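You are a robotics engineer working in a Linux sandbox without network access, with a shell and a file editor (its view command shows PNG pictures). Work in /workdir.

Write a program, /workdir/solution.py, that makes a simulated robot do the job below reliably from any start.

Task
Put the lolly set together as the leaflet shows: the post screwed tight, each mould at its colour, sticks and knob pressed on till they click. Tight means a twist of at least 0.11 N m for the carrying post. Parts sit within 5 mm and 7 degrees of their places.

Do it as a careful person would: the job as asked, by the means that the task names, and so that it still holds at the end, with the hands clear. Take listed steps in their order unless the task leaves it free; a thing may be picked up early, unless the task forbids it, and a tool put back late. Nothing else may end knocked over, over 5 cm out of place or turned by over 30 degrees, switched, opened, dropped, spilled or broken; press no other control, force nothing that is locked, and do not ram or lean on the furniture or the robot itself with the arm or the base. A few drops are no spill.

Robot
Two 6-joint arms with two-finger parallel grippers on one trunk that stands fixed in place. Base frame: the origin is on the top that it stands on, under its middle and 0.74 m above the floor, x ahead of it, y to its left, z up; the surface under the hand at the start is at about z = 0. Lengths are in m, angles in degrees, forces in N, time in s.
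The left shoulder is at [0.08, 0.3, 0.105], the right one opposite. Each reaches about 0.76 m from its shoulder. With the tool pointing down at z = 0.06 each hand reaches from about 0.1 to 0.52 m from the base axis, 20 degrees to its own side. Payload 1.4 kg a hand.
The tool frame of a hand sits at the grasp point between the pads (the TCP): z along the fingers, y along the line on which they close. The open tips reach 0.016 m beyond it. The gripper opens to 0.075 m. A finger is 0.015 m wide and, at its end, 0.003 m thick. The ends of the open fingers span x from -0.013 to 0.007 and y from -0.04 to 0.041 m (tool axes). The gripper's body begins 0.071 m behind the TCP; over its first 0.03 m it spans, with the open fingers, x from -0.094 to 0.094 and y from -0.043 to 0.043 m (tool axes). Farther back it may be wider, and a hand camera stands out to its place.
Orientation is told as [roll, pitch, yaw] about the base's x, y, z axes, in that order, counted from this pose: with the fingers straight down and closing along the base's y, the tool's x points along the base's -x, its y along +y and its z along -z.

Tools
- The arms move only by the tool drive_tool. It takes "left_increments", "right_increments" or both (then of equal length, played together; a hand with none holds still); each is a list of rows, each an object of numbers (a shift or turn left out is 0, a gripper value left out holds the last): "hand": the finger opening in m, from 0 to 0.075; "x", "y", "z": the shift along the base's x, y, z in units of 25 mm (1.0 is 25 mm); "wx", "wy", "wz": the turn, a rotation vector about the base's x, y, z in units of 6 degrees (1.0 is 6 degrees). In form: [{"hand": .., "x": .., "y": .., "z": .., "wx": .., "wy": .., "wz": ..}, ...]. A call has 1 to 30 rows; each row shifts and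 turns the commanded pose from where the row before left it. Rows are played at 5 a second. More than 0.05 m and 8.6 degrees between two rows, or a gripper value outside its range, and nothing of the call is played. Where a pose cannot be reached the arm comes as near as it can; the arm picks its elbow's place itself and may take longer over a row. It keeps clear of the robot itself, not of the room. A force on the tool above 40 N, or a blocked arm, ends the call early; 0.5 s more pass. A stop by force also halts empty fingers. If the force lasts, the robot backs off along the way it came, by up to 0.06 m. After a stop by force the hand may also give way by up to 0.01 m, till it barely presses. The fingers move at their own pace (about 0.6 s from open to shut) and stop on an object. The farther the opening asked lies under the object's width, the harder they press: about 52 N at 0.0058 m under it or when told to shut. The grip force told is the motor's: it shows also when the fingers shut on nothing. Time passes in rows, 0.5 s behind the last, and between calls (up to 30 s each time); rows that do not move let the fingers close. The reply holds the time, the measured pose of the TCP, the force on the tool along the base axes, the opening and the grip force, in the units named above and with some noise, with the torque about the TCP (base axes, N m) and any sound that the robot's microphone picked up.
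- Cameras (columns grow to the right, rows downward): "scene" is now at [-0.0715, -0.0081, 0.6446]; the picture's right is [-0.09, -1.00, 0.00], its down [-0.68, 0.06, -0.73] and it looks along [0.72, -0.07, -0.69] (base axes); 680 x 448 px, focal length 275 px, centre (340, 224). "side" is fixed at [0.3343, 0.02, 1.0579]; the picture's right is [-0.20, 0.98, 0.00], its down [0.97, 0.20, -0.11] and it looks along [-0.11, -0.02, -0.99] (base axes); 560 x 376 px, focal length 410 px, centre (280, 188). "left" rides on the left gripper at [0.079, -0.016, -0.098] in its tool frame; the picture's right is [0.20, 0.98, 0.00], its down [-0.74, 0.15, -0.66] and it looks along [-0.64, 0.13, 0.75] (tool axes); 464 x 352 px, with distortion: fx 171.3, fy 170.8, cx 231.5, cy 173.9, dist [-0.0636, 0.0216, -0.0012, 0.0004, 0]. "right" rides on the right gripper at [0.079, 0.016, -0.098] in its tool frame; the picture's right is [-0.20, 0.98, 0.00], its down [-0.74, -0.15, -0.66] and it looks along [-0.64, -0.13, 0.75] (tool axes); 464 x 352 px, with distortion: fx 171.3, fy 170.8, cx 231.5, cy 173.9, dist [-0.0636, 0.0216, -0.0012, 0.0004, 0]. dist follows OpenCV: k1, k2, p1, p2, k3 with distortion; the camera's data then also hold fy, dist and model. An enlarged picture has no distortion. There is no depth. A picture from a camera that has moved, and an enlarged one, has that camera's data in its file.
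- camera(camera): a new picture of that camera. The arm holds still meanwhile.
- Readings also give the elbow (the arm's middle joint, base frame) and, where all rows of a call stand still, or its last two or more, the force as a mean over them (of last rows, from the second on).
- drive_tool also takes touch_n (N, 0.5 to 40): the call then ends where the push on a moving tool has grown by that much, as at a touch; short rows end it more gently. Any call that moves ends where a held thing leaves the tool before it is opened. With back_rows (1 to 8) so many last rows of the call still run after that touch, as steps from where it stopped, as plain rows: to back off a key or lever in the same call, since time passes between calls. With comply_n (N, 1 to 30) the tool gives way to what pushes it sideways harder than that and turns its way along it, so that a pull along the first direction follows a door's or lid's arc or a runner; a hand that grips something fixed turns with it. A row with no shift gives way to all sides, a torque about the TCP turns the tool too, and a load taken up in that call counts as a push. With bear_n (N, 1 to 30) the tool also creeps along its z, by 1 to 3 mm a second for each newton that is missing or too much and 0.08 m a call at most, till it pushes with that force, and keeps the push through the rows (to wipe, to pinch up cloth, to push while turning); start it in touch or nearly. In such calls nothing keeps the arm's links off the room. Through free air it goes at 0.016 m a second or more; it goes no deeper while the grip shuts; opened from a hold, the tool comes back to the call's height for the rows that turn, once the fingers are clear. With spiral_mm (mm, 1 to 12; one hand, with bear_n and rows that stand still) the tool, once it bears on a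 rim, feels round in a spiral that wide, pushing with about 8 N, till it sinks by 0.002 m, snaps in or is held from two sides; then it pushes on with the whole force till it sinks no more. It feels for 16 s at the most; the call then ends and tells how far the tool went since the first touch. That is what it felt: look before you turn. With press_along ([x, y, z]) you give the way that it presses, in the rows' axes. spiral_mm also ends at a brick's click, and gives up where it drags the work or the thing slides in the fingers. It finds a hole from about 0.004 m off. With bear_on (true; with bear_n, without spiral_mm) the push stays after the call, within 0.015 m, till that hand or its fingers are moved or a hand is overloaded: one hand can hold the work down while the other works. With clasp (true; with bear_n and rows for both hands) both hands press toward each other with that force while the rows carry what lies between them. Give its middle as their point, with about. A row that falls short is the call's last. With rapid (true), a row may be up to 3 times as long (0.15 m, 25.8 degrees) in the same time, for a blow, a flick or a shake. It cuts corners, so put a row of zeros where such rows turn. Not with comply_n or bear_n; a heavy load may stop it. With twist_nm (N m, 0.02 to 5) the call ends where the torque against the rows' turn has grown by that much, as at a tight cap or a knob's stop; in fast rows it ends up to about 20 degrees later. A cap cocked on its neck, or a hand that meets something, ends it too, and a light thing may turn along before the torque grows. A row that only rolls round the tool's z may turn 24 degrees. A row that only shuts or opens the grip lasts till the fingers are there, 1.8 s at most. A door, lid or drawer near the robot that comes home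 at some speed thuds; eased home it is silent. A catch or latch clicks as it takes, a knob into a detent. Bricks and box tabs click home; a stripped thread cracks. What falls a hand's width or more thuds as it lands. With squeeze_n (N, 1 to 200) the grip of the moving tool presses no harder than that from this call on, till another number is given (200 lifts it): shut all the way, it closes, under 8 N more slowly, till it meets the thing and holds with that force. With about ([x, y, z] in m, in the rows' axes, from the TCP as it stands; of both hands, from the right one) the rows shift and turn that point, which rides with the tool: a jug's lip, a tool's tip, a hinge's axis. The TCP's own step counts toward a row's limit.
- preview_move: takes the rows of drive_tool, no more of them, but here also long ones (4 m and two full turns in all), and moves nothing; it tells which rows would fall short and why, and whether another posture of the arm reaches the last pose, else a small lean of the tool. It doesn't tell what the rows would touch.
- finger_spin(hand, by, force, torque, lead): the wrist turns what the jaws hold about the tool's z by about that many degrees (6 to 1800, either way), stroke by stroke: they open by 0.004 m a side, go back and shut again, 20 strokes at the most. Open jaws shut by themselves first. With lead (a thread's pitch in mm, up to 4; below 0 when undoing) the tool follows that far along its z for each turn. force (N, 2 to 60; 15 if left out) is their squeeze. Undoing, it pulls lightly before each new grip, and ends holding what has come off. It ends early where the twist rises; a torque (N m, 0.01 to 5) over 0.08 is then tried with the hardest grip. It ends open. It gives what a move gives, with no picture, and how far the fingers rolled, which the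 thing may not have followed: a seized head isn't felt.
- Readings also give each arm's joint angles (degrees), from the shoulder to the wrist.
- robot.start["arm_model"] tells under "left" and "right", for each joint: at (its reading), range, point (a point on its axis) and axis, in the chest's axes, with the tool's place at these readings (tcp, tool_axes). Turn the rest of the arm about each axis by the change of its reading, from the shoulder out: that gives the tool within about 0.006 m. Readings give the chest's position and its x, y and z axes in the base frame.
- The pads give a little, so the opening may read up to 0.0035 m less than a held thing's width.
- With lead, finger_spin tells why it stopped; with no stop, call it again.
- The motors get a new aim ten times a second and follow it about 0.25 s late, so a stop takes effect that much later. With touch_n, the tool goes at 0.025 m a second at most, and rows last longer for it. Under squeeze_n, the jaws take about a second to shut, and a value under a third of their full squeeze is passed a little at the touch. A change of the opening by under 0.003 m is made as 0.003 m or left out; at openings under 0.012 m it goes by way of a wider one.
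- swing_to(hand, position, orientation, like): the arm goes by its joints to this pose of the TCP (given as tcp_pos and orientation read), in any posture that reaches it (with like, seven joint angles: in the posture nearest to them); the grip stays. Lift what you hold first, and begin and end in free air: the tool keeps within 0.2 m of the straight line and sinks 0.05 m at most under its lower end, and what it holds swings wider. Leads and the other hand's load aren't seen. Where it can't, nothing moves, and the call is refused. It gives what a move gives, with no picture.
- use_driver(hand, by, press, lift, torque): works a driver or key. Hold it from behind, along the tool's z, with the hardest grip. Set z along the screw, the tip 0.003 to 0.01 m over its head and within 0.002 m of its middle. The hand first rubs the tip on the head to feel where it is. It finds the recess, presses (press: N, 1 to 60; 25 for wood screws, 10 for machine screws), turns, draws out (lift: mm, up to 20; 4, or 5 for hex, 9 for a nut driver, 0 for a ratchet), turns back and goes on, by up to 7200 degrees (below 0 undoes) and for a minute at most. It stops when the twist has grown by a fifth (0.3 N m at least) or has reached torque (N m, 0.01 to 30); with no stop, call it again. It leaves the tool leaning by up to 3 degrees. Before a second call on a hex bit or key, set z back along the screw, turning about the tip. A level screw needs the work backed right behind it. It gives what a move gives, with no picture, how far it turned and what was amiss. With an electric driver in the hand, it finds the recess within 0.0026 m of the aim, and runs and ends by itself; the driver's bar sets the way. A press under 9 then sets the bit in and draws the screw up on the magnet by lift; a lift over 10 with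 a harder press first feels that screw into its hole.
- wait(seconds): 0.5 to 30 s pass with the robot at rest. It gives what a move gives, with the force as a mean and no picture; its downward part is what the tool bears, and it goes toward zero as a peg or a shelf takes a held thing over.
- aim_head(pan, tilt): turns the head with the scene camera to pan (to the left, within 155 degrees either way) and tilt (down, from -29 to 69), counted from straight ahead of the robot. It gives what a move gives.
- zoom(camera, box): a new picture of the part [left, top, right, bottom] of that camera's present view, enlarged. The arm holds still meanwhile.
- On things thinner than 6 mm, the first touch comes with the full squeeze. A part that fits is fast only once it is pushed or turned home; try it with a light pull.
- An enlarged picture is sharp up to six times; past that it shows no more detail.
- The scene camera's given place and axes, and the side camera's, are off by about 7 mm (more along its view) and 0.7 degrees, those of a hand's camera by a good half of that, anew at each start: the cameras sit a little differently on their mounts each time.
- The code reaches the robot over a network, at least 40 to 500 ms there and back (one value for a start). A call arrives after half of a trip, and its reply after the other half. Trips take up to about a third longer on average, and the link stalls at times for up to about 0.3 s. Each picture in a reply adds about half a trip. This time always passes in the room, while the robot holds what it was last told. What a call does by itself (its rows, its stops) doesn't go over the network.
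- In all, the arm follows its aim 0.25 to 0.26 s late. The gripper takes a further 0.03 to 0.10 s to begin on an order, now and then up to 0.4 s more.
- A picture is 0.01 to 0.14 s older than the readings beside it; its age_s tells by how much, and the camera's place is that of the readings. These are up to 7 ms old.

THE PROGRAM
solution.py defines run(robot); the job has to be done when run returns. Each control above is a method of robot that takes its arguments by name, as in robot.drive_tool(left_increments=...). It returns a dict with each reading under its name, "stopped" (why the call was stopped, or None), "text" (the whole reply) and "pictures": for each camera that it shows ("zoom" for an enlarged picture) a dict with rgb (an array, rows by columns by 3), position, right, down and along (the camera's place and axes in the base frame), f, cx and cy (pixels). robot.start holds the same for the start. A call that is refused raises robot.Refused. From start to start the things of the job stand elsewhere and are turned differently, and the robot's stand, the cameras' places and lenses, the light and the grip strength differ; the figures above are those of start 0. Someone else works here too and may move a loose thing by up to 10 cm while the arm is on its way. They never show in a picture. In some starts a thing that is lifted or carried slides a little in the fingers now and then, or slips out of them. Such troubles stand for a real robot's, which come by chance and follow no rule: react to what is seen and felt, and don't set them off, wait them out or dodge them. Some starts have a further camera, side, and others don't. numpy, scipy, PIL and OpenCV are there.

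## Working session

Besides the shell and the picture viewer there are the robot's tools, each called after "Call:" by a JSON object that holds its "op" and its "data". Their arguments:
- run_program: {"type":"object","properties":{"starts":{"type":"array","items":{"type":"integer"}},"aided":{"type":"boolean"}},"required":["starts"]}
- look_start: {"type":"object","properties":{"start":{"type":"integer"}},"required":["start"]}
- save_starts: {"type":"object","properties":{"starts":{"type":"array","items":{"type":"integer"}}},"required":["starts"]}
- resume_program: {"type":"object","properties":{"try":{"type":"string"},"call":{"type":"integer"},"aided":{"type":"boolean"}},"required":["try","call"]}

Start 0 reads:
time: 0.0
left_tcp_pos: [0.3984, 0.2963, 0.115]
left_orientation: [-0.1, -0.1, 0.1]
left_wrist_force: [0.7, 0.3, 0.5]
left_moment: [-0.05, 0.0, 0.0]
left_width: 0.0749
left_grasp_force: 0.0
left_joint angles: [0.5, 24.6, 0.0, 76.8, 78.5, 89.9, 0.6]
left_elbow: [0.1899, 0.2989, 0.345]
right_tcp_pos: [0.3977, -0.295, 0.1261]
right_orientation: [0.4, 0.5, 0.0]
right_wrist_force: [-0.2, 0.7, 0.2]
right_moment: [-0.02, -0.03, -0.04]
right_width: 0.0749
right_grasp_force: 0.1
right_joint angles: [0.5, 25.2, 0.0, 73.5, 81.8, 89.5, 0.5]
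right_elbow: [0.1931, -0.2989, 0.3441]
chest position: [0.0, 0.0, 0.1049]
chest axes: [[1.0, 0.0, 0.0], [0.0, 1.0, 0.0], [0.0, 0.0, 1.0]]
head pan, tilt: [-5.3, 43.3]
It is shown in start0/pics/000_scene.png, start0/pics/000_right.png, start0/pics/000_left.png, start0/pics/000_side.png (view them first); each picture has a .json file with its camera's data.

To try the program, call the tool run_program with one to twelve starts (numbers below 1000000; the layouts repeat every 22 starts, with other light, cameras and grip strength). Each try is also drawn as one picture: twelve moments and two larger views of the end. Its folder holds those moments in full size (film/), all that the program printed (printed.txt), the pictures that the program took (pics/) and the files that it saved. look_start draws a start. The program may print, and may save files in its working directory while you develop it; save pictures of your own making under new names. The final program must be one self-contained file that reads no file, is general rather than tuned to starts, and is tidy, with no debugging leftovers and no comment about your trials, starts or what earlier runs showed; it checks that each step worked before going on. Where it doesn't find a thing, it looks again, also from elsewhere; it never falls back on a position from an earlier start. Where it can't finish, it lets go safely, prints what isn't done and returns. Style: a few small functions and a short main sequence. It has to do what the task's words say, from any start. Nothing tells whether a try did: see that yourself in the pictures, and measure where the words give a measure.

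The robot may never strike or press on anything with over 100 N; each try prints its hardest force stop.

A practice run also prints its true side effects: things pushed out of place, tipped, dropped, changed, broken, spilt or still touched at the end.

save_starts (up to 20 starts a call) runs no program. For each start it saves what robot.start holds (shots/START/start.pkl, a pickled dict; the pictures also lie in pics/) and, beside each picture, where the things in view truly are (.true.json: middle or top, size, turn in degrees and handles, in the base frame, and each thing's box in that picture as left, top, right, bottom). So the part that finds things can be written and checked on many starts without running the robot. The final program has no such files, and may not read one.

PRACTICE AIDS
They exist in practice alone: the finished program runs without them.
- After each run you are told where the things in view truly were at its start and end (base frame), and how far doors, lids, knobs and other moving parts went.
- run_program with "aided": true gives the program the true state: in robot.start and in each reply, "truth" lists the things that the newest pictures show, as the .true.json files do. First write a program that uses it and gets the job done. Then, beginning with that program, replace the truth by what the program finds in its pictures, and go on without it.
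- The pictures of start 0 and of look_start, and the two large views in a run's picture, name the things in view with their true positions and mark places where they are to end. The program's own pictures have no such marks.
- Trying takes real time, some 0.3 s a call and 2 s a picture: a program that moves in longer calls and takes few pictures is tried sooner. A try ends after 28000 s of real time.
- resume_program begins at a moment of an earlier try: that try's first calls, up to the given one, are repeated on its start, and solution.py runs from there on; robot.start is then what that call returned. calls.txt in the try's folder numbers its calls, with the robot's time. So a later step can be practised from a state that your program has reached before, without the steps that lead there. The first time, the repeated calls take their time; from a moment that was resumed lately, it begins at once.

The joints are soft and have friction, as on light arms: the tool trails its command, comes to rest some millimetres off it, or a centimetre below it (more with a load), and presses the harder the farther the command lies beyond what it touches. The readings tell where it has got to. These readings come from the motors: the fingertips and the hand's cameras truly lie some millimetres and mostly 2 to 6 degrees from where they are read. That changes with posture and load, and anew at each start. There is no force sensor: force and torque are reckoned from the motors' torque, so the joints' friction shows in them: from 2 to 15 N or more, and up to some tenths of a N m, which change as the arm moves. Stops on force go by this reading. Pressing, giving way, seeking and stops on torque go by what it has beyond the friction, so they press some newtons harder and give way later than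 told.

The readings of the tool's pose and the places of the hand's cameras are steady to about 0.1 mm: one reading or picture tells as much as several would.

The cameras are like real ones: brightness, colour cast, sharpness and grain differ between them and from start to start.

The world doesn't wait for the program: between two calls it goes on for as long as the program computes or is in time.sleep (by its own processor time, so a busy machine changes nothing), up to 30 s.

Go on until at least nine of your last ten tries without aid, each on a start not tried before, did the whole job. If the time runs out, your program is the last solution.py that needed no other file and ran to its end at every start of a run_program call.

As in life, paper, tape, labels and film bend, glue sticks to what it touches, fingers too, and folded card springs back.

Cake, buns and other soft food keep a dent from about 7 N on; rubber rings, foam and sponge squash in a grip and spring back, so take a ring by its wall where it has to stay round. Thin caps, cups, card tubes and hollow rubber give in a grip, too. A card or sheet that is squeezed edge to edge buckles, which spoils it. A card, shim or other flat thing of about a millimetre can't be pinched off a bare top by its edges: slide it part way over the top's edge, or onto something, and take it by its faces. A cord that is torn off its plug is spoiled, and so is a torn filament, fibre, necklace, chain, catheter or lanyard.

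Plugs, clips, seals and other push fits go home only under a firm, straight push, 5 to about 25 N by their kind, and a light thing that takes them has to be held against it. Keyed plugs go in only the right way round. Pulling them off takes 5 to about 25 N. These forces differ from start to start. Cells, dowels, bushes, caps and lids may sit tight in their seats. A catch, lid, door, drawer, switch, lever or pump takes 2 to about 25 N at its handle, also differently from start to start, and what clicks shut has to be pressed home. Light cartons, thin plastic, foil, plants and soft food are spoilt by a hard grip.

```bash
cd /workdir; ls -laR . | head -50; cat start0/pics/*.json; nproc; free -g; python3 -V; python3 -c "import cv2, scipy, numpy; print(cv2.__version__, scipy.__version__, numpy.__version__)"; pip list 2>/dev/null
```

```text
.:
total 16
drwxr-xr-x  4 agent agent 4096 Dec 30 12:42 .
drwxr-xr-x 22 root  root  4096 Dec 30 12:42 ..
drwxr-xr-x  2 agent agent 4096 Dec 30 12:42 pics
drwxr-xr-x  3 agent agent 4096 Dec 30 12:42 start0

./pics:
total 8
drwxr-xr-x 2 agent agent 4096 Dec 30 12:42 .
drwxr-xr-x 4 agent agent 4096 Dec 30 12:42 ..

./start0:
total 12
drwxr-xr-x 3 agent agent 4096 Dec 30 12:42 .
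drwxr-xr-x 4 agent agent 4096 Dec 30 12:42 ..
drwxr-xr-x 2 agent agent 4096 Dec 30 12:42 pics

./start0/pics:
total 1400
drwxr-xr-x 2 agent agent   4096 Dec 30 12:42 .
drwxr-xr-x 3 agent agent   4096 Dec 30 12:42 ..
-rw-r--r-- 1 agent agent    277 Jan  1  1970 000_left.json
-rw-r--r-- 1 agent agent 298418 Jan  1  1970 000_left.png
-rw-r--r-- 1 agent agent    274 Jan  1  1970 000_right.json
-rw-r--r-- 1 agent agent 258395 Jan  1  1970 000_right.png
-rw-r--r-- 1 agent agent    199 Jan  1  1970 000_scene.json
-rw-r--r-- 1 agent agent 504942 Jan  1  1970 000_scene.png
-rw-r--r-- 1 agent agent    193 Jan  1  1970 000_side.json
-rw-r--r-- 1 agent agent 338784 Jan  1  1970 000_side.png
{"position": [0.3199, 0.2797, 0.2124], "right": [-0.2051, 0.9788, -0.0017], "down": [0.7388, 0.1559, 0.6556], "along": [0.642, 0.1332, -0.7551], "f": 171.3, "cx": 231.5, "cy": 173.9, "fy": 170.8, "dist": [-0.0636, 0.0216, -0.0012, 0.0004, 0], "model": "radial", "age_s": 0.023}{"position": [0.3201, -0.279, 0.2255], "right": [0.203, 0.9792, 0.0052], "down": [0.746, -0.158, 0.647], "along": [0.6343, -0.1275, -0.7625], "f": 171.3, "cx": 231.5, "cy": 173.9, "fy": 170.8, "dist": [-0.0636, 0.0216, -0.0012, 0.0004, 0], "model": "radial", "age_s": 0.029}{"position": [-0.0715, -0.0081, 0.6446], "right": [-0.0919, -0.9958, 0.0], "down": [-0.6831, 0.063, -0.7276], "along": [0.7245, -0.0669, -0.686], "f": 275.2, "cx": 340.0, "cy": 224.0, "age_s": 0.024}{"position": [0.3343, 0.02, 1.0579], "right": [-0.1989, 0.98, 0.0], "down": [0.9738, 0.1977, -0.1125], "along": [-0.1103, -0.0224, -0.9937], "f": 410.5, "cx": 280.0, "cy": 188.0, "age_s": 0.07}2
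               total        used        free      shared  buff/cache   available
Mem:               3           0           3           0           0           3
Swap:              0           0           0
Python 3.13.15
4.12.0 1.16.1 2.3.5
```

View /workdir/start0/pics/000_scene.png

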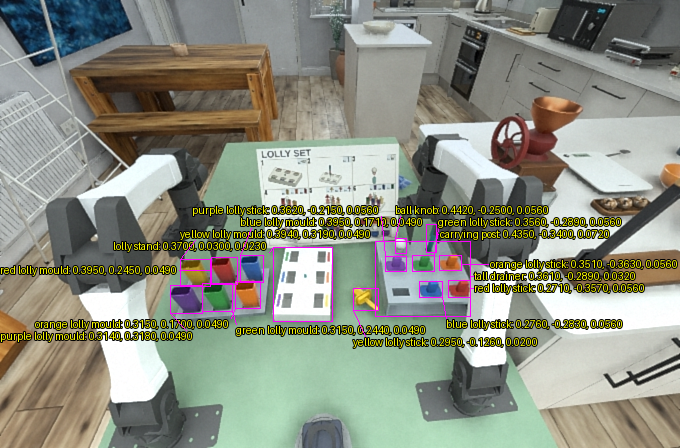

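View /workdir/start0/pics/000_side.png

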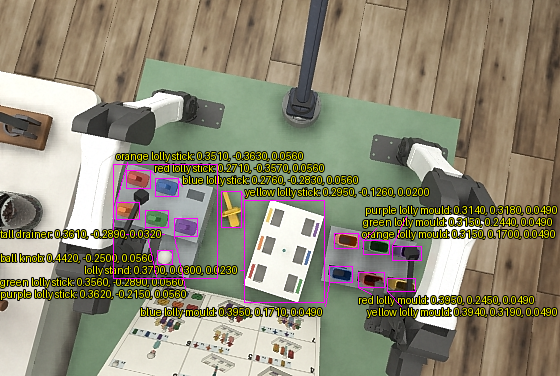

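View /workdir/start0/pics/000_left.png

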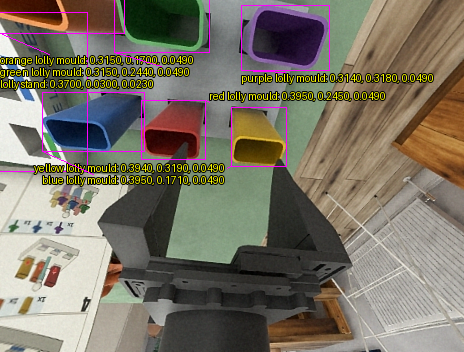

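View /workdir/start0/pics/000_right.png

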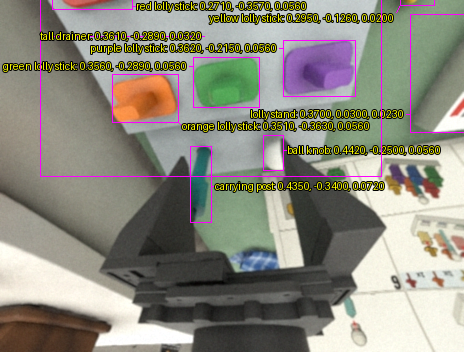

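Call:
{"op": "save_starts", "data": {"starts": [0,1,2,3,4,5,6,7,8,9,10,11,12,13,14,15,16,17,18,19]}}

```text
shots/0: start.pkl, pics/000_scene.true.json, pics/000_right.true.json, pics/000_left.true.json, pics/000_side.true.json
shots/1: start.pkl, pics/000_scene.true.json, pics/000_right.true.json, pics/000_left.true.json, pics/000_side.true.json
shots/2: start.pkl, pics/000_scene.true.json, pics/000_right.true.json, pics/000_left.true.json, pics/000_side.true.json
shots/3: start.pkl, pics/000_scene.true.json, pics/000_right.true.json, pics/000_left.true.json, pics/000_side.true.json
shots/4: start.pkl, pics/000_scene.true.json, pics/000_right.true.json, pics/000_left.true.json, pics/000_side.true.json
shots/5: start.pkl, pics/000_scene.true.json, pics/000_right.true.json, pics/000_left.true.json, pics/000_side.true.json
shots/6: start.pkl, pics/000_scene.true.json, pics/000_right.true.json, pics/000_left.true.json, pics/000_side.true.json
shots/7: start.pkl, pics/000_scene.true.json, pics/000_right.true.json, pics/000_left.true.json, pics/000_side.true.json
shots/8: start.pkl, pics/000_scene.true.json, pics/000_right.true.json, pics/000_left.true.json, pics/000_side.true.json
shots/9: start.pkl, pics/000_scene.true.json, pics/000_right.true.json, pics/000_left.true.json, pics/000_side.true.json
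shots/10: start.pkl, pics/000_scene.true.json, pics/000_right.true.json, pics/000_left.true.json, pics/000_side.true.json
shots/11: start.pkl, pics/000_scene.true.json, pics/000_right.true.json, pics/000_left.true.json, pics/000_side.true.json
shots/12: start.pkl, pics/000_scene.true.json, pics/000_right.true.json, pics/000_left.true.json, pics/000_side.true.json
shots/13: start.pkl, pics/000_scene.true.json, pics/000_right.true.json, pics/000_left.true.json, pics/000_side.true.json
shots/14: start.pkl, pics/000_scene.true.json, pics/000_right.true.json, pics/000_left.true.json, pics/000_side.true.json
shots/15: start.pkl, pics/000_scene.true.json, pics/000_right.true.json, pics/000_left.true.json, pics/000_side.true.json
shots/16: start.pkl, pics/000_scene.true.json, pics/000_right.true.json, pics/000_left.true.json, pics/000_side.true.json
shots/17: start.pkl, pics/000_scene.true.json, pics/000_right.true.json, pics/000_left.true.json, pics/000_side.true.json
shots/18: start.pkl, pics/000_scene.true.json, pics/000_right.true.json, pics/000_left.true.json, pics/000_side.true.json
shots/19: start.pkl, pics/000_scene.true.json, pics/000_right.true.json, pics/000_left.true.json, pics/000_side.true.json
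```

Call:
{"op": "save_starts", "data": {"starts": [20,21,22,23,24,25]}}

```text
shots/20: start.pkl, pics/000_scene.true.json, pics/000_right.true.json, pics/000_left.true.json, pics/000_side.true.json
shots/21: start.pkl, pics/000_scene.true.json, pics/000_right.true.json, pics/000_left.true.json, pics/000_side.true.json
shots/22: start.pkl, pics/000_scene.true.json, pics/000_right.true.json, pics/000_left.true.json, pics/000_side.true.json
shots/23: start.pkl, pics/000_scene.true.json, pics/000_right.true.json, pics/000_left.true.json, pics/000_side.true.json
shots/24: start.pkl, pics/000_scene.true.json, pics/000_right.true.json, pics/000_left.true.json, pics/000_side.true.json
shots/25: start.pkl, pics/000_scene.true.json, pics/000_right.true.json, pics/000_left.true.json, pics/000_side.true.json
```

```bash
cd /workdir; ls shots shots/0 shots/0/pics; cat shots/0/pics/000_scene.true.json; echo; python3 -c "
import pickle
d=pickle.load(open('shots/0/start.pkl','rb'))
for k,v in d.items():
    if k=='pictures':
        for c,p in v.items(): print(c,{a:(b.shape if a=='rgb' else b) for a,b in p.items()})
    else: print(k,':',v)
"
```

```text
shots:
0
1
10
11
12
13
14
15
16
17
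18
19
2
20
21
22
23
24
25
3
4
5
6
7
8
9

shots/0:
pics
start.pkl

shots/0/pics:
000_left.json
000_left.png
000_left.true.json
000_right.json
000_right.png
000_right.true.json
000_scene.json
000_scene.png
000_scene.true.json
000_side.json
000_side.png
000_side.true.json
{"time_s": 0.0, "things": [{"name": "lolly stand", "centre": [0.37, 0.03, 0.023], "size": [0.22, 0.14, 0.046], "yaw": 174.0, "tilt": 0, "foot_top_z": [0.0, 0.046], "box": [273, 247, 332, 321]}, {"name": "red lolly mould", "centre": [0.395, 0.245, 0.049], "size": [0.046, 0.027, 0.088], "yaw": -90.0, "tilt": 0, "foot_top_z": [0.005, 0.093], "box": [211, 257, 237, 284]}, {"name": "orange lolly mould", "centre": [0.315, 0.17, 0.049], "size": [0.046, 0.027, 0.088], "yaw": -90.0, "tilt": 0, "foot_top_z": [0.005, 0.093], "box": [235, 281, 260, 308]}, {"name": "yellow lolly mould", "centre": [0.394, 0.319, 0.049], "size": [0.046, 0.027, 0.088], "yaw": -90.0, "tilt": 0, "foot_top_z": [0.005, 0.093], "box": [180, 259, 210, 286]}, {"name": "green lolly mould", "centre": [0.315, 0.244, 0.049], "size": [0.046, 0.027, 0.088], "yaw": -90.0, "tilt": 0, "foot_top_z": [0.005, 0.093], "box": [202, 283, 232, 311]}, {"name": "blue lolly mould", "centre": [0.395, 0.171, 0.049], "size": [0.046, 0.027, 0.088], "yaw": -90.0, "tilt": 0, "foot_top_z": [0.005, 0.093], "box": [240, 255, 263, 282]}, {"name": "purple lolly mould", "centre": [0.314, 0.318, 0.049], "size": [0.046, 0.027, 0.088], "yaw": -90.0, "tilt": 0, "foot_top_z": [0.005, 0.093], "box": [170, 285, 202, 313]}, {"name": "carrying post", "centre": [0.435, -0.34, 0.072], "size": [0.025, 0.025, 0.136], "yaw": -95.0, "tilt": 0, "foot_top_z": [0.004, 0.14], "box": [426, 224, 436, 252]}, {"name": "ball knob", "centre": [0.442, -0.25, 0.056], "size": [0.034, 0.034, 0.045], "yaw":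 -94.0, "tilt": 0, "foot_top_z": [0.034, 0.079], "box": [395, 238, 406, 253]}, {"name": "red lolly stick", "centre": [0.271, -0.357, 0.056], "size": [0.053, 0.034, 0.095], "yaw": -94.0, "tilt": 0, "foot_top_z": [0.008, 0.103], "box": [448, 280, 470, 297]}, {"name": "orange lolly stick", "centre": [0.351, -0.363, 0.056], "size": [0.053, 0.034, 0.095], "yaw": -94.0, "tilt": 0, "foot_top_z": [0.008, 0.103], "box": [439, 255, 461, 270]}, {"name": "yellow lolly stick", "centre": [0.295, -0.126, 0.02], "size": [0.053, 0.034, 0.095], "yaw": 118.0, "tilt": 108, "foot_top_z": [-0.011, 0.051], "box": [353, 288, 378, 310]}, {"name": "green lolly stick", "centre": [0.356, -0.289, 0.056], "size": [0.053, 0.034, 0.095], "yaw": -94.0, "tilt": 0, "foot_top_z": [0.008, 0.103], "box": [412, 255, 434, 271]}, {"name": "blue lolly stick", "centre": [0.276, -0.283, 0.056], "size": [0.053, 0.034, 0.095], "yaw": -94.0, "tilt": 0, "foot_top_z": [0.008, 0.103], "box": [419, 281, 442, 297]}, {"name": "purple lolly stick", "centre": [0.362, -0.215, 0.056], "size": [0.053, 0.034, 0.095], "yaw": -94.0, "tilt": 0, "foot_top_z": [0.008, 0.103], "box": [385, 256, 406, 271]}, {"name": "tall drainer", "centre": [0.361, -0.289, 0.032], "size": [0.22, 0.23, 0.064], "yaw": -94.0, "tilt": 0, "foot_top_z": [0.0, 0.064], "box": [375, 241, 470, 316]}]}
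stopped : None
text : time: 0.0
left_tcp_pos: [0.3984, 0.2963, 0.115]
left_orientation: [-0.1, -0.1, 0.1]
left_wrist_force: [0.7, 0.3, 0.5]
left_moment: [-0.05, 0.0, 0.0]
left_width: 0.0749
left_grasp_force: 0.0
left_joint angles: [0.5, 24.6, 0.0, 76.8, 78.5, 89.9, 0.6]
left_elbow: [0.1899, 0.2989, 0.345]
right_tcp_pos: [0.3977, -0.295, 0.1261]
right_orientation: [0.4, 0.5, 0.0]
right_wrist_force: [-0.2, 0.7, 0.2]
right_moment: [-0.02, -0.03, -0.04]
right_width: 0.0749
right_grasp_force: 0.1
right_joint angles: [0.5, 25.2, 0.0, 73.5, 81.8, 89.5, 0.5]
right_elbow: [0.1931, -0.2989, 0.3441]
chest position: [0.0, 0.0, 0.1049]
chest axes: [[1.0, 0.0, 0.0], [0.0, 1.0, 0.0], [0.0, 0.0, 1.0]]
head pan, tilt: [-5.3, 43.3]
time : 0.0
left_tcp_pos : [0.3984, 0.2963, 0.115]
left_orientation : [-0.1, -0.1, 0.1]
left_wrist_force : [0.7, 0.3, 0.5]
left_moment : [-0.05, 0.0, 0.0]
left_width : 0.0749
left_grasp_force : 0.0
left_joint angles : [0.5, 24.6, 0.0, 76.8, 78.5, 89.9, 0.6]
left_elbow : [0.1899, 0.2989, 0.345]
right_tcp_pos : [0.3977, -0.295, 0.1261]
right_orientation : [0.4, 0.5, 0.0]
right_wrist_force : [-0.2, 0.7, 0.2]
right_moment : [-0.02, -0.03, -0.04]
right_width : 0.0749
right_grasp_force : 0.1
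right_joint angles : [0.5, 25.2, 0.0, 73.5, 81.8, 89.5, 0.5]
right_elbow : [0.1931, -0.2989, 0.3441]
chest position : [0.0, 0.0, 0.1049]
chest axes : [[1.0, 0.0, 0.0], [0.0, 1.0, 0.0], [0.0, 0.0, 1.0]]
head pan, tilt : [-5.3, 43.3]
scene {'position': array([-0.0715, -0.0081,  0.6446]), 'right': array([-0.0919, -0.9958,  0.    ]), 'down': array([-0.6831,  0.063 , -0.7276]), 'along': array([ 0.7245, -0.0669, -0.686 ]), 'f': 275.2, 'cx': 340.0, 'cy': 224.0, 'age_s': 0.024, 'rgb': (448, 680, 3)}
right {'position': array([ 0.3201, -0.279 ,  0.2255]), 'right': array([0.203 , 0.9792, 0.0052]), 'down': array([ 0.746, -0.158,  0.647]), 'along': array([ 0.6343, -0.1275, -0.7625]), 'f': 171.3, 'cx': 231.5, 'cy': 173.9, 'fy': 170.8, 'dist': array([-0.0636,  0.0216, -0.0012,  0.0004,  0.    ]), 'model': 'radial', 'age_s': 0.029, 'rgb': (352, 464, 3)}
left {'position': array([0.3199, 0.2797, 0.2124]), 'right': array([-0.2051,  0.9788, -0.0017]), 'down': array([0.7388, 0.1559, 0.6556]), 'along': array([ 0.642 ,  0.1332, -0.7551]), 'f': 171.3, 'cx': 231.5, 'cy': 173.9, 'fy': 170.8, 'dist': array([-0.0636,  0.0216, -0.0012,  0.0004,  0.    ]), 'model': 'radial', 'age_s': 0.023, 'rgb': (352, 464, 3)}
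side {'position': array([0.3343, 0.02  , 1.0579]), 'right': array([-0.1989,  0.98  ,  0.    ]), 'down': array([ 0.9738,  0.1977, -0.1125]), 'along': array([-0.1103, -0.0224, -0.9937]), 'f': 410.5, 'cx': 280.0, 'cy': 188.0, 'age_s': 0.07, 'rgb': (376, 560, 3)}
arm_model : {'left': {'at': [0.49, 24.62, 0.0, 76.81, 78.47, 89.92, 0.63], 'range': [[-148.0, 173.0], [-88.0, 118.0], [0.0, 0.0], [2.0, 175.0], [-88.0, 88.0], [2.0, 178.0], [-118.0, 118.0]], 'point': [[0.06, 0.3, -0.0409], [0.08, 0.2998, 0.0], [0.08, 0.2998, 0.0], [0.19, 0.2989, 0.24], [0.442, 0.2967, 0.2503], [0.4816, 0.2964, 0.1763], [0.4422, 0.2967, 0.141]], 'axis': [[0.0, 0.0, -1.0], [0.0085, 1.0, 0.0], [0.0, 0.0, 0.0], [0.0085, 1.0, 0.0], [0.0085, 1.0, 0.0], [1.0, -0.0085, 0.0017], [-0.0017, 0.0014, 1.0]], 'slides': [False, False, False, False, False, False, False], 'tcp': [0.3984, 0.2964, 0.0099], 'tool_axes': [[-1.0, -0.0025, -0.0017], [-0.0025, 1.0, -0.0014], [0.0017, -0.0014, -1.0]]}, 'right': {'at': [0.55, 25.22, 0.0, 73.5, 81.78, 89.55, 0.53], 'range': [[-148.0, 173.0], [-88.0, 118.0], [0.0, 0.0], [2.0, 175.0], [-88.0, 88.0], [2.0, 178.0], [-118.0, 118.0]], 'point': [[0.06, -0.3, -0.0409], [0.08, -0.2998, 0.0], [0.08, -0.2998, 0.0], [0.1925, -0.2987, 0.2389], [0.4438, -0.2963, 0.261], [0.4826, -0.296, 0.1867], [0.4428, -0.2961, 0.1517]], 'axis': [[0.0, 0.0, 1.0], [-0.0096, 1.0, 0.0], [0.0, 0.0, 0.0], [-0.0096, 1.0, 0.0], [-0.0096, 1.0, 0.0], [-0.9999, -0.0096, 0.0087], [-0.0087, 0.0078, -0.9999]], 'slides': [False, False, False, False, False, False, False], 'tcp': [0.3977, -0.2951, 0.0211], 'tool_axes': [[-1.0, -0.0004, 0.0087], [-0.0003, 1.0, 0.0078], [-0.0087, 0.0078, -0.9999]]}}
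```

```bash
cd /workdir; cat > sheet.py <<'E'
import pickle,cv2,numpy as np,sys,json
def load(s): return pickle.load(open(f'shots/{s}/start.pkl','rb'))
ims=[]
for s in range(24):
    d=load(s); im=d['pictures']['scene']['rgb'][130:370,140:540,::-1].copy()
    cv2.putText(im,f"{s} {'side' if 'side' in d['pictures'] else ''}",(5,20),0,0.7,(0,0,255),2); ims.append(im)
for k in range(2):
    a=ims[k*12:k*12+12]
    cv2.imwrite(f'/tmp/sheet{k}.png',np.vstack([np.hstack(a[i*3:i*3+3]) for i in range(4)]))
for s in range(26):
    d=load(s)
    T={}
    for c in d['pictures']:
        for t in json.load(open(f'shots/{s}/pics/000_{c}.true.json'))['things']: T[t['name']]=t
    print(s,d['head pan, tilt'],d['left_tcp_pos'],d['right_tcp_pos'],d['pictures']['scene']['position'],d['pictures']['scene']['f'],d['pictures']['left']['f'])
    for n,t in T.items():
        if s<3 or 'stand' in n or 'drain' in n or t['tilt']>3 or 'post' in n or 'knob' in n or 'lolly' not in n: print('    ',n,t['centre'],t['size'],t['yaw'],t['tilt'])
E
python3 sheet.py
```

```text
0 [-5.3, 43.3] [0.3984, 0.2963, 0.115] [0.3977, -0.295, 0.1261] [-0.0715 -0.0081  0.6446] 275.2 171.3
     lolly stand [0.37, 0.03, 0.023] [0.22, 0.14, 0.046] 174.0 0
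     red lolly mould [0.395, 0.245, 0.049] [0.046, 0.027, 0.088] -90.0 0
     orange lolly mould [0.315, 0.17, 0.049] [0.046, 0.027, 0.088] -90.0 0
     yellow lolly mould [0.394, 0.319, 0.049] [0.046, 0.027, 0.088] -90.0 0
     green lolly mould [0.315, 0.244, 0.049] [0.046, 0.027, 0.088] -90.0 0
     blue lolly mould [0.395, 0.171, 0.049] [0.046, 0.027, 0.088] -90.0 0
     purple lolly mould [0.314, 0.318, 0.049] [0.046, 0.027, 0.088] -90.0 0
     carrying post [0.435, -0.34, 0.072] [0.025, 0.025, 0.136] -95.0 0
     ball knob [0.442, -0.25, 0.056] [0.034, 0.034, 0.045] -94.0 0
     red lolly stick [0.271, -0.357, 0.056] [0.053, 0.034, 0.095] -94.0 0
     orange lolly stick [0.351, -0.363, 0.056] [0.053, 0.034, 0.095] -94.0 0
     yellow lolly stick [0.295, -0.126, 0.02] [0.053, 0.034, 0.095] 118.0 108
     green lolly stick [0.356, -0.289, 0.056] [0.053, 0.034, 0.095] -94.0 0
     blue lolly stick [0.276, -0.283, 0.056] [0.053, 0.034, 0.095] -94.0 0
     purple lolly stick [0.362, -0.215, 0.056] [0.053, 0.034, 0.095] -94.0 0
     tall drainer [0.361, -0.289, 0.032] [0.22, 0.23, 0.064] -94.0 0
1 [0.1, 52.8] [0.3956, 0.2958, 0.122] [0.3964, -0.2955, 0.1251] [-8.07e-02  1.00e-04  6.31e-01] 338.0 171.3
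     lolly stand [0.388, -0.01, 0.023] [0.22, 0.14, 0.046] 101.0 0
     red lolly mould [0.401, 0.262, 0.049] [0.046, 0.027, 0.088] -94.0 0
     orange lolly mould [0.316, 0.193, 0.049] [0.046, 0.027, 0.088] -94.0 0
     yellow lolly mould [0.405, 0.336, 0.049] [0.046, 0.027, 0.088] -94.0 0
     green lolly mould [0.321, 0.267, 0.049] [0.046, 0.027, 0.088] -94.0 0
     blue lolly mould [0.396, 0.188, 0.049] [0.046, 0.027, 0.088] -94.0 0
     purple lolly mould [0.325, 0.341, 0.049] [0.046, 0.027, 0.088] -94.0 0
     carrying post [0.439, -0.333, 0.072] [0.025, 0.025, 0.136] -91.0 0
     ball knob [0.441, -0.243, 0.056] [0.034, 0.034, 0.045] -91.0 0
     red lolly stick [0.276, -0.359, 0.056] [0.053, 0.034, 0.095] -91.0 0
     orange lolly stick [0.356, -0.361, 0.056] [0.053, 0.034, 0.095] -91.0 0
     yellow lolly stick [0.279, -0.211, 0.056] [0.053, 0.034, 0.095] -91.0 0
     green lolly stick [0.357, -0.287, 0.056] [0.053, 0.034, 0.095] -91.0 0
     blue lolly stick [0.277, -0.285, 0.056] [0.053, 0.034, 0.095] -91.0 0
     purple lolly stick [0.359, -0.213, 0.056] [0.053, 0.034, 0.095] -91.0 0
     tall drainer [0.362, -0.287, 0.032] [0.22, 0.23, 0.064] -91.0 0
2 [-9.7, 62.5] [0.396, 0.2955, 0.1206] [0.3977, -0.294, 0.1241] [-0.0934 -0.0113  0.6185] 278.9 171.3
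     lolly stand [0.315, -0.048, 0.023] [0.22, 0.14, 0.046] 2.0 0
     red lolly mould [0.389, 0.264, 0.049] [0.046, 0.027, 0.088] -91.0 0
     orange lolly mould [0.309, 0.191, 0.049] [0.046, 0.027, 0.088] -91.0 0
     yellow lolly mould [0.39, 0.338, 0.049] [0.046, 0.027, 0.088] -91.0 0
     green lolly mould [0.309, 0.265, 0.049] [0.046, 0.027, 0.088] -91.0 0
     blue lolly mould [0.388, 0.19, 0.049] [0.046, 0.027, 0.088] -91.0 0
     purple lolly mould [0.31, 0.339, 0.049] [0.046, 0.027, 0.088] -91.0 0
     carrying post [0.44, -0.318, 0.072] [0.025, 0.025, 0.136] -95.0 2
     ball knob [0.448, -0.23, 0.056] [0.034, 0.034, 0.045] -96.0 0
     red lolly stick [0.273, -0.33, 0.056] [0.053, 0.034, 0.095] -96.0 0
     orange lolly stick [0.353, -0.339, 0.056] [0.053, 0.034, 0.095] -96.0 0
     yellow lolly stick [0.29, -0.183, 0.056] [0.053, 0.034, 0.095] -97.0 0
     green lolly stick [0.361, -0.265, 0.056] [0.053, 0.034, 0.095] -96.0 0
     blue lolly stick [0.281, -0.257, 0.056] [0.053, 0.034, 0.095] -97.0 0
     purple lolly stick [0.369, -0.192, 0.056] [0.053, 0.034, 0.095] -97.0 0
     tall drainer [0.366, -0.266, 0.032] [0.22, 0.23, 0.064] -96.0 0
3 [-14.2, 59.1] [0.397, 0.2951, 0.1214] [0.3947, -0.2955, 0.1252] [-0.0903 -0.0177  0.6226] 256.2 171.3
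     lolly stand [0.366, 0.015, 0.023] [0.22, 0.14, 0.046] 177.0 0
     carrying post [0.45, -0.304, 0.072] [0.025, 0.025, 0.136] -88.0 0
     ball knob [0.447, -0.214, 0.056] [0.034, 0.034, 0.045] -88.0 0
     red lolly stick [0.246, -0.398, 0.02] [0.053, 0.034, 0.095] -11.0 108
     tall drainer [0.37, -0.261, 0.032] [0.22, 0.23, 0.064] -88.0 0
4 [-3.2, 52.7] [0.3977, 0.2953, 0.1214] [0.387, -0.2213, 0.1244] [-0.0808 -0.0044  0.631 ] 318.4 171.3
     lolly stand [0.382, 0.003, 0.023] [0.22, 0.14, 0.046] -159.0 0
     carrying post [0.414, -0.334, 0.072] [0.025, 0.025, 0.136] -104.0 0
     ball knob [0.436, -0.247, 0.056] [0.034, 0.034, 0.045] -104.0 0
     tall drainer [0.349, -0.272, 0.032] [0.22, 0.23, 0.064] -104.0 0
5 [-16.1, 46.2] [0.3923, 0.2954, 0.1254] [0.3974, -0.2961, 0.127] [-0.0773 -0.0238  0.6405] 286.8 171.3
     lolly stand [0.326, -0.056, 0.023] [0.22, 0.14, 0.046] 4.0 0
     carrying post [0.398, -0.36, 0.072] [0.025, 0.025, 0.136] -90.0 0
     ball knob [0.398, -0.27, 0.056] [0.034, 0.034, 0.045] -90.0 0
     red lolly stick [0.149, -0.414, 0.02] [0.053, 0.034, 0.095] -118.0 108
     tall drainer [0.32, -0.315, 0.032] [0.22, 0.23, 0.064] -90.0 0
6 [0.3, 53.7] [0.3959, 0.2958, 0.1215] [0.3877, -0.2208, 0.1249] [-8.170e-02  3.000e-04  6.297e-01] 335.6 171.3
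     lolly stand [0.387, -0.023, 0.023] [0.22, 0.14, 0.046] -10.0 0
     carrying post [0.426, -0.331, 0.072] [0.025, 0.025, 0.136] -101.0 0
     ball knob [0.444, -0.243, 0.056] [0.034, 0.034, 0.045] -101.0 0
     tall drainer [0.359, -0.271, 0.032] [0.22, 0.23, 0.064] -101.0 0
7 [-1.0, 56.2] [0.399, 0.2954, 0.1275] [0.387, -0.2209, 0.1247] [-0.0847 -0.0013  0.6263] 311.6 171.3
     lolly stand [0.311, -0.021, 0.023] [0.22, 0.14, 0.046] -175.0 0
     carrying post [0.426, -0.329, 0.072] [0.025, 0.025, 0.136] -99.0 0
     ball knob [0.44, -0.24, 0.056] [0.034, 0.034, 0.045] -99.0 0
     tall drainer [0.356, -0.273, 0.032] [0.22, 0.23, 0.064] -99.0 0
8 [2.1, 54.5] [0.3962, 0.2957, 0.125] [0.3926, -0.2954, 0.1281] [-0.0826  0.0028  0.6286] 340.2 171.3
     lolly stand [0.338, 0.002, 0.023] [0.22, 0.14, 0.046] -91.0 0
     carrying post [0.427, -0.324, 0.072] [0.025, 0.025, 0.136] -100.0 0
     ball knob [0.443, -0.236, 0.056] [0.034, 0.034, 0.045] -100.0 0
     tall drainer [0.359, -0.266, 0.032] [0.22, 0.23, 0.064] -100.0 0
9 [6.8, 55.2] [0.3964, 0.2962, 0.1142] [0.3981, -0.2954, 0.1274] [-0.084   0.009   0.6276] 296.9 171.3
     lolly stand [0.33, -0.001, 0.023] [0.22, 0.14, 0.046] 1.0 0
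     carrying post [0.442, -0.307, 0.072] [0.025, 0.025, 0.136] -94.0 0
     ball knob [0.448, -0.217, 0.056] [0.034, 0.034, 0.045] -94.0 0
     tall drainer [0.367, -0.257, 0.032] [0.22, 0.23, 0.064] -94.0 0
10 [-10.5, 54.7] [0.3985, 0.2952, 0.1207] [0.398, -0.296, 0.1301] [-0.0841 -0.014   0.6284] 256.2 171.3
     lolly stand [0.391, 0.044, 0.023] [0.22, 0.14, 0.046] 180.0 0
     carrying post [0.434, -0.341, 0.072] [0.025, 0.025, 0.136] -95.0 0
     ball knob [0.443, -0.253, 0.056] [0.034, 0.034, 0.045] -95.0 0
     tall drainer [0.361, -0.29, 0.032] [0.22, 0.23, 0.064] -95.0 0
11 [-11.5, 47.0] [0.3972, 0.2952, 0.1281] [0.3952, -0.2962, 0.1276] [-0.0766 -0.0169  0.6392] 320.6 171.3
     lolly stand [0.328, -0.055, 0.023] [0.22, 0.14, 0.046] 73.0 0
     carrying post [0.398, -0.36, 0.072] [0.025, 0.025, 0.136] -90.0 0
     ball knob [0.398, -0.27, 0.056] [0.034, 0.034, 0.045] -90.0 0
     tall drainer [0.32, -0.315, 0.032] [0.22, 0.23, 0.064] -90.0 0
     low drainer [0.31, 0.195, 0.007] [0.22, 0.14, 0.014] -90.0 0
12 [-6.6, 61.5] [0.3963, 0.2953, 0.1218] [0.3976, -0.2958, 0.1247] [-0.0917 -0.008   0.6196] 266.0 171.3
     lolly stand [0.393, -0.015, 0.023] [0.22, 0.14, 0.046] 96.0 0
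     carrying post [0.448, -0.31, 0.072] [0.025, 0.025, 0.136] -90.0 0
     ball knob [0.448, -0.22, 0.056] [0.034, 0.034, 0.045] -90.0 0
     yellow lolly stick [0.196, -0.131, 0.02] [0.053, 0.034, 0.095] -59.0 108
     tall drainer [0.37, -0.265, 0.032] [0.22, 0.23, 0.064] -90.0 0
13 [-8.5, 47.3] [0.3969, 0.2952, 0.121] [0.3869, -0.2213, 0.1244] [-0.076  -0.0125  0.6388] 319.3 171.3
     lolly stand [0.325, -0.046, 0.023] [0.22, 0.14, 0.046] -32.0 0
     carrying post [0.396, -0.342, 0.072] [0.025, 0.025, 0.136] -89.0 0
     ball knob [0.395, -0.252, 0.056] [0.034, 0.034, 0.045] -89.0 0
     red lolly stick [0.147, -0.422, 0.02] [0.053, 0.034, 0.095] -104.0 108
     tall drainer [0.317, -0.298, 0.032] [0.22, 0.23, 0.064] -89.0 0
14 [-1.5, 55.2] [0.3976, 0.2953, 0.1207] [0.3967, -0.2954, 0.1245] [-0.0835 -0.0021  0.6277] 344.2 171.3
     lolly stand [0.335, 0.013, 0.023] [0.22, 0.14, 0.046] -100.0 0
     carrying post [0.448, -0.31, 0.072] [0.025, 0.025, 0.136] -90.0 0
     ball knob [0.448, -0.22, 0.056] [0.034, 0.034, 0.045] -90.0 0
     yellow lolly stick [0.227, -0.142, 0.02] [0.053, 0.034, 0.095] -79.0 108
     tall drainer [0.37, -0.265, 0.032] [0.22, 0.23, 0.064] -90.0 0
15 [1.8, 56.2] [0.3971, 0.2955, 0.1206] [0.3873, -0.221, 0.124] [-0.0846  0.0024  0.6264] 314.8 171.3
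     lolly stand [0.4, -0.011, 0.023] [0.22, 0.14, 0.046] -85.0 0
     carrying post [0.426, -0.326, 0.072] [0.025, 0.025, 0.136] -97.0 0
     ball knob [0.438, -0.237, 0.056] [0.034, 0.034, 0.045] -97.0 0
     tall drainer [0.355, -0.271, 0.032] [0.22, 0.23, 0.064] -97.0 0
16 [-12.2, 46.2] [0.3969, 0.2954, 0.1205] [0.3965, -0.2958, 0.1242] [-0.076  -0.0182  0.6404] 257.3 171.3
     lolly stand [0.334, -0.007, 0.023] [0.22, 0.14, 0.046] -148.0 0
     carrying post [0.436, -0.308, 0.072] [0.025, 0.025, 0.136] -94.0 0
     ball knob [0.442, -0.218, 0.056] [0.034, 0.034, 0.045] -94.0 0
     tall drainer [0.361, -0.258, 0.032] [0.22, 0.23, 0.064] -94.0 0
17 [-8.0, 57.9] [0.3933, 0.2957, 0.1221] [0.3875, -0.221, 0.1247] [-0.0873 -0.0102  0.6242] 324.5 171.3
     lolly stand [0.325, -0.002, 0.023] [0.22, 0.14, 0.046] 141.0 0
     carrying post [0.424, -0.339, 0.072] [0.025, 0.025, 0.136] -100.0 0
     ball knob [0.439, -0.25, 0.056] [0.034, 0.034, 0.045] -100.0 0
     tall drainer [0.355, -0.281, 0.032] [0.22, 0.23, 0.064] -100.0 0
18 [-2.6, 51.8] [0.3972, 0.2955, 0.1206] [0.3964, -0.2954, 0.1244] [-0.0797 -0.0036  0.6324] 322.3 171.3
     lolly stand [0.405, 0.014, 0.023] [0.22, 0.14, 0.046] -177.0 0
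     carrying post [0.431, -0.29, 0.072] [0.025, 0.025, 0.136] -96.0 1
     ball knob [0.44, -0.202, 0.056] [0.034, 0.034, 0.045] -96.0 0
     tall drainer [0.358, -0.238, 0.032] [0.22, 0.23, 0.064] -96.0 0
19 [8.3, 53.5] [0.3964, 0.2955, 0.1209] [0.3872, -0.2217, 0.1244] [-0.0823  0.0113  0.63  ] 269.0 171.3
     lolly stand [0.379, -0.035, 0.023] [0.22, 0.14, 0.046] 175.0 0
     carrying post [0.422, -0.343, 0.072] [0.025, 0.025, 0.136] -100.0 0
     ball knob [0.438, -0.255, 0.056] [0.034, 0.034, 0.045] -100.0 0
     tall drainer [0.353, -0.285, 0.032] [0.22, 0.23, 0.064] -100.0 0
20 [-2.8, 50.4] [0.3988, 0.2955, 0.1146] [0.3976, -0.295, 0.1242] [-0.0783 -0.004   0.6343] 256.0 171.3
     lolly stand [0.388, 0.0, 0.023] [0.22, 0.14, 0.046] 52.0 0
     carrying post [0.448, -0.31, 0.072] [0.025, 0.025, 0.136] -90.0 0
     ball knob [0.448, -0.22, 0.056] [0.034, 0.034, 0.045] -90.0 0
     tall drainer [0.37, -0.265, 0.032] [0.22, 0.23, 0.064] -90.0 0
21 [-8.0, 56.9] [0.3956, 0.2952, 0.1263] [0.3964, -0.2956, 0.1256] [-0.0863 -0.0105  0.6254] 263.7 171.3
     lolly stand [0.313, -0.033, 0.023] [0.22, 0.14, 0.046] 88.0 0
     carrying post [0.435, -0.348, 0.072] [0.025, 0.025, 0.136] -98.0 0
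     ball knob [0.447, -0.259, 0.056] [0.034, 0.034, 0.045] -98.0 0
     tall drainer [0.364, -0.292, 0.032] [0.22, 0.23, 0.064] -98.0 0
22 [-5.7, 59.7] [0.3986, 0.2961, 0.1149] [0.3974, -0.2951, 0.126] [-0.0893 -0.0071  0.6218] 305.4 171.3
     lolly stand [0.37, 0.03, 0.023] [0.22, 0.14, 0.046] 174.0 0
     carrying post [0.435, -0.34, 0.072] [0.025, 0.025, 0.136] -94.0 0
     ball knob [0.442, -0.25, 0.056] [0.034, 0.034, 0.045] -94.0 0
     yellow lolly stick [0.295, -0.126, 0.02] [0.053, 0.034, 0.095] 118.0 108
     tall drainer [0.361, -0.289, 0.032] [0.22, 0.23, 0.064] -94.0 0
23 [-2.8, 52.0] [0.3952, 0.2958, 0.1218] [0.3963, -0.2957, 0.1252] [-0.0799 -0.0039  0.632 ] 317.7 171.3
     lolly stand [0.388, -0.01, 0.023] [0.22, 0.14, 0.046] 101.0 0
     carrying post [0.439, -0.333, 0.072] [0.025, 0.025, 0.136] -91.0 0
     ball knob [0.441, -0.243, 0.056] [0.034, 0.034, 0.045] -91.0 0
     tall drainer [0.362, -0.287, 0.032] [0.22, 0.23, 0.064] -91.0 0
24 [2.9, 63.4] [0.3965, 0.2957, 0.1205] [0.3982, -0.2955, 0.1242] [-0.0938  0.0033  0.6174] 270.7 171.3
     lolly stand [0.315, -0.048, 0.023] [0.22, 0.14, 0.046] 2.0 0
     carrying post [0.438, -0.313, 0.072] [0.025, 0.025, 0.136] -98.0 0
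     ball knob [0.446, -0.224, 0.056] [0.034, 0.034, 0.045] -96.0 0
     tall drainer [0.364, -0.262, 0.032] [0.22, 0.23, 0.064] -96.0 0
25 [0.9, 55.3] [0.3966, 0.295, 0.1213] [0.3949, -0.2954, 0.1251] [-0.0835  0.0012  0.6276] 315.8 171.3
     lolly stand [0.366, 0.015, 0.023] [0.22, 0.14, 0.046] 177.0 0
     carrying post [0.45, -0.304, 0.072] [0.025, 0.025, 0.136] -88.0 0
     ball knob [0.447, -0.214, 0.056] [0.034, 0.034, 0.045] -88.0 0
     red lolly stick [0.246, -0.398, 0.02] [0.053, 0.034, 0.095] -11.0 108
     tall drainer [0.37, -0.261, 0.032] [0.22, 0.23, 0.064] -88.0 0
```

View /tmp/sheet0.png

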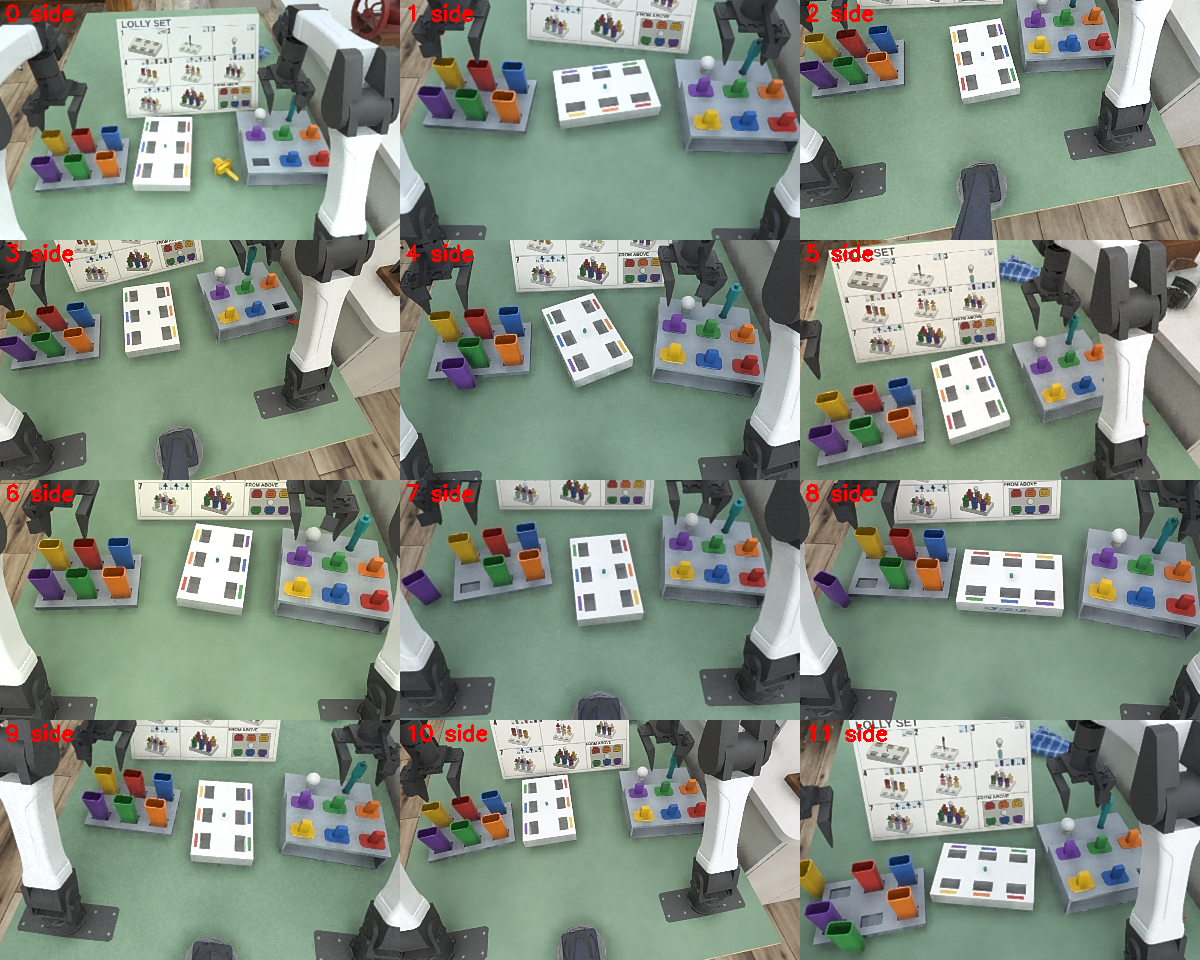

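View /tmp/sheet1.png

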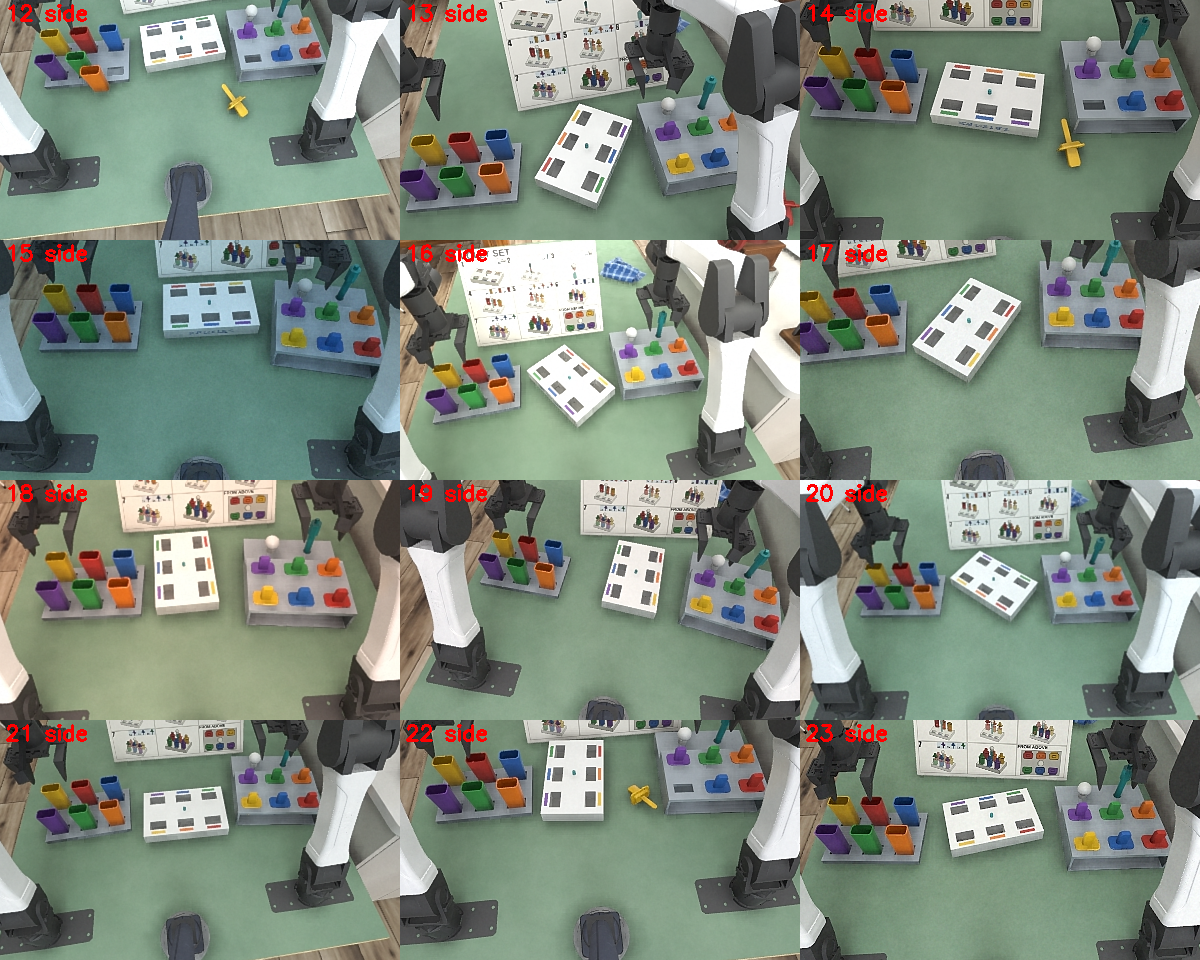

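```bash
cd /workdir; cat > solution.py <<'E'
def run(robot):
    r = robot.zoom(camera="scene", box=[250,140,410,246])
    print(r['text']); print({k:v for k,v in r['pictures']['zoom'].items() if k!='rgb'}, r['pictures']['zoom']['rgb'].shape)
    for b in ([255,143,335,195],[325,143,405,195],[255,180,335,245],[325,180,405,245],[245,243,365,323],[160,245,280,325],[365,220,485,320],[335,275,395,320]):
        robot.zoom(camera="scene", box=b)
    robot.zoom(camera="side", box=[225,195,345,305])
    robot.zoom(camera="right", box=[140,100,320,240])
    robot.zoom(camera="left", box=[130,50,310,190])
    r = robot.camera(camera='left'); print(r.keys()); print(r['text'])
    r = robot.wait(seconds=0.5); print(r.keys()); print(r['text'])
    r = robot.drive_tool(left_increments=[{'z':1}]*4,right_increments=[{'z':1}]*4); print(r.keys(), r['pictures'].keys()); print(r['text'])
    r = robot.preview_move(left_increments=[{'x':10}]); print(r.keys()); print(r['text'])
    r = robot.aim_head(pan=0,tilt=55); print(r.keys(), r['pictures'].keys()); print(r['text'])
    print([a for a in dir(robot)])
E
```

```text
(no output)
```

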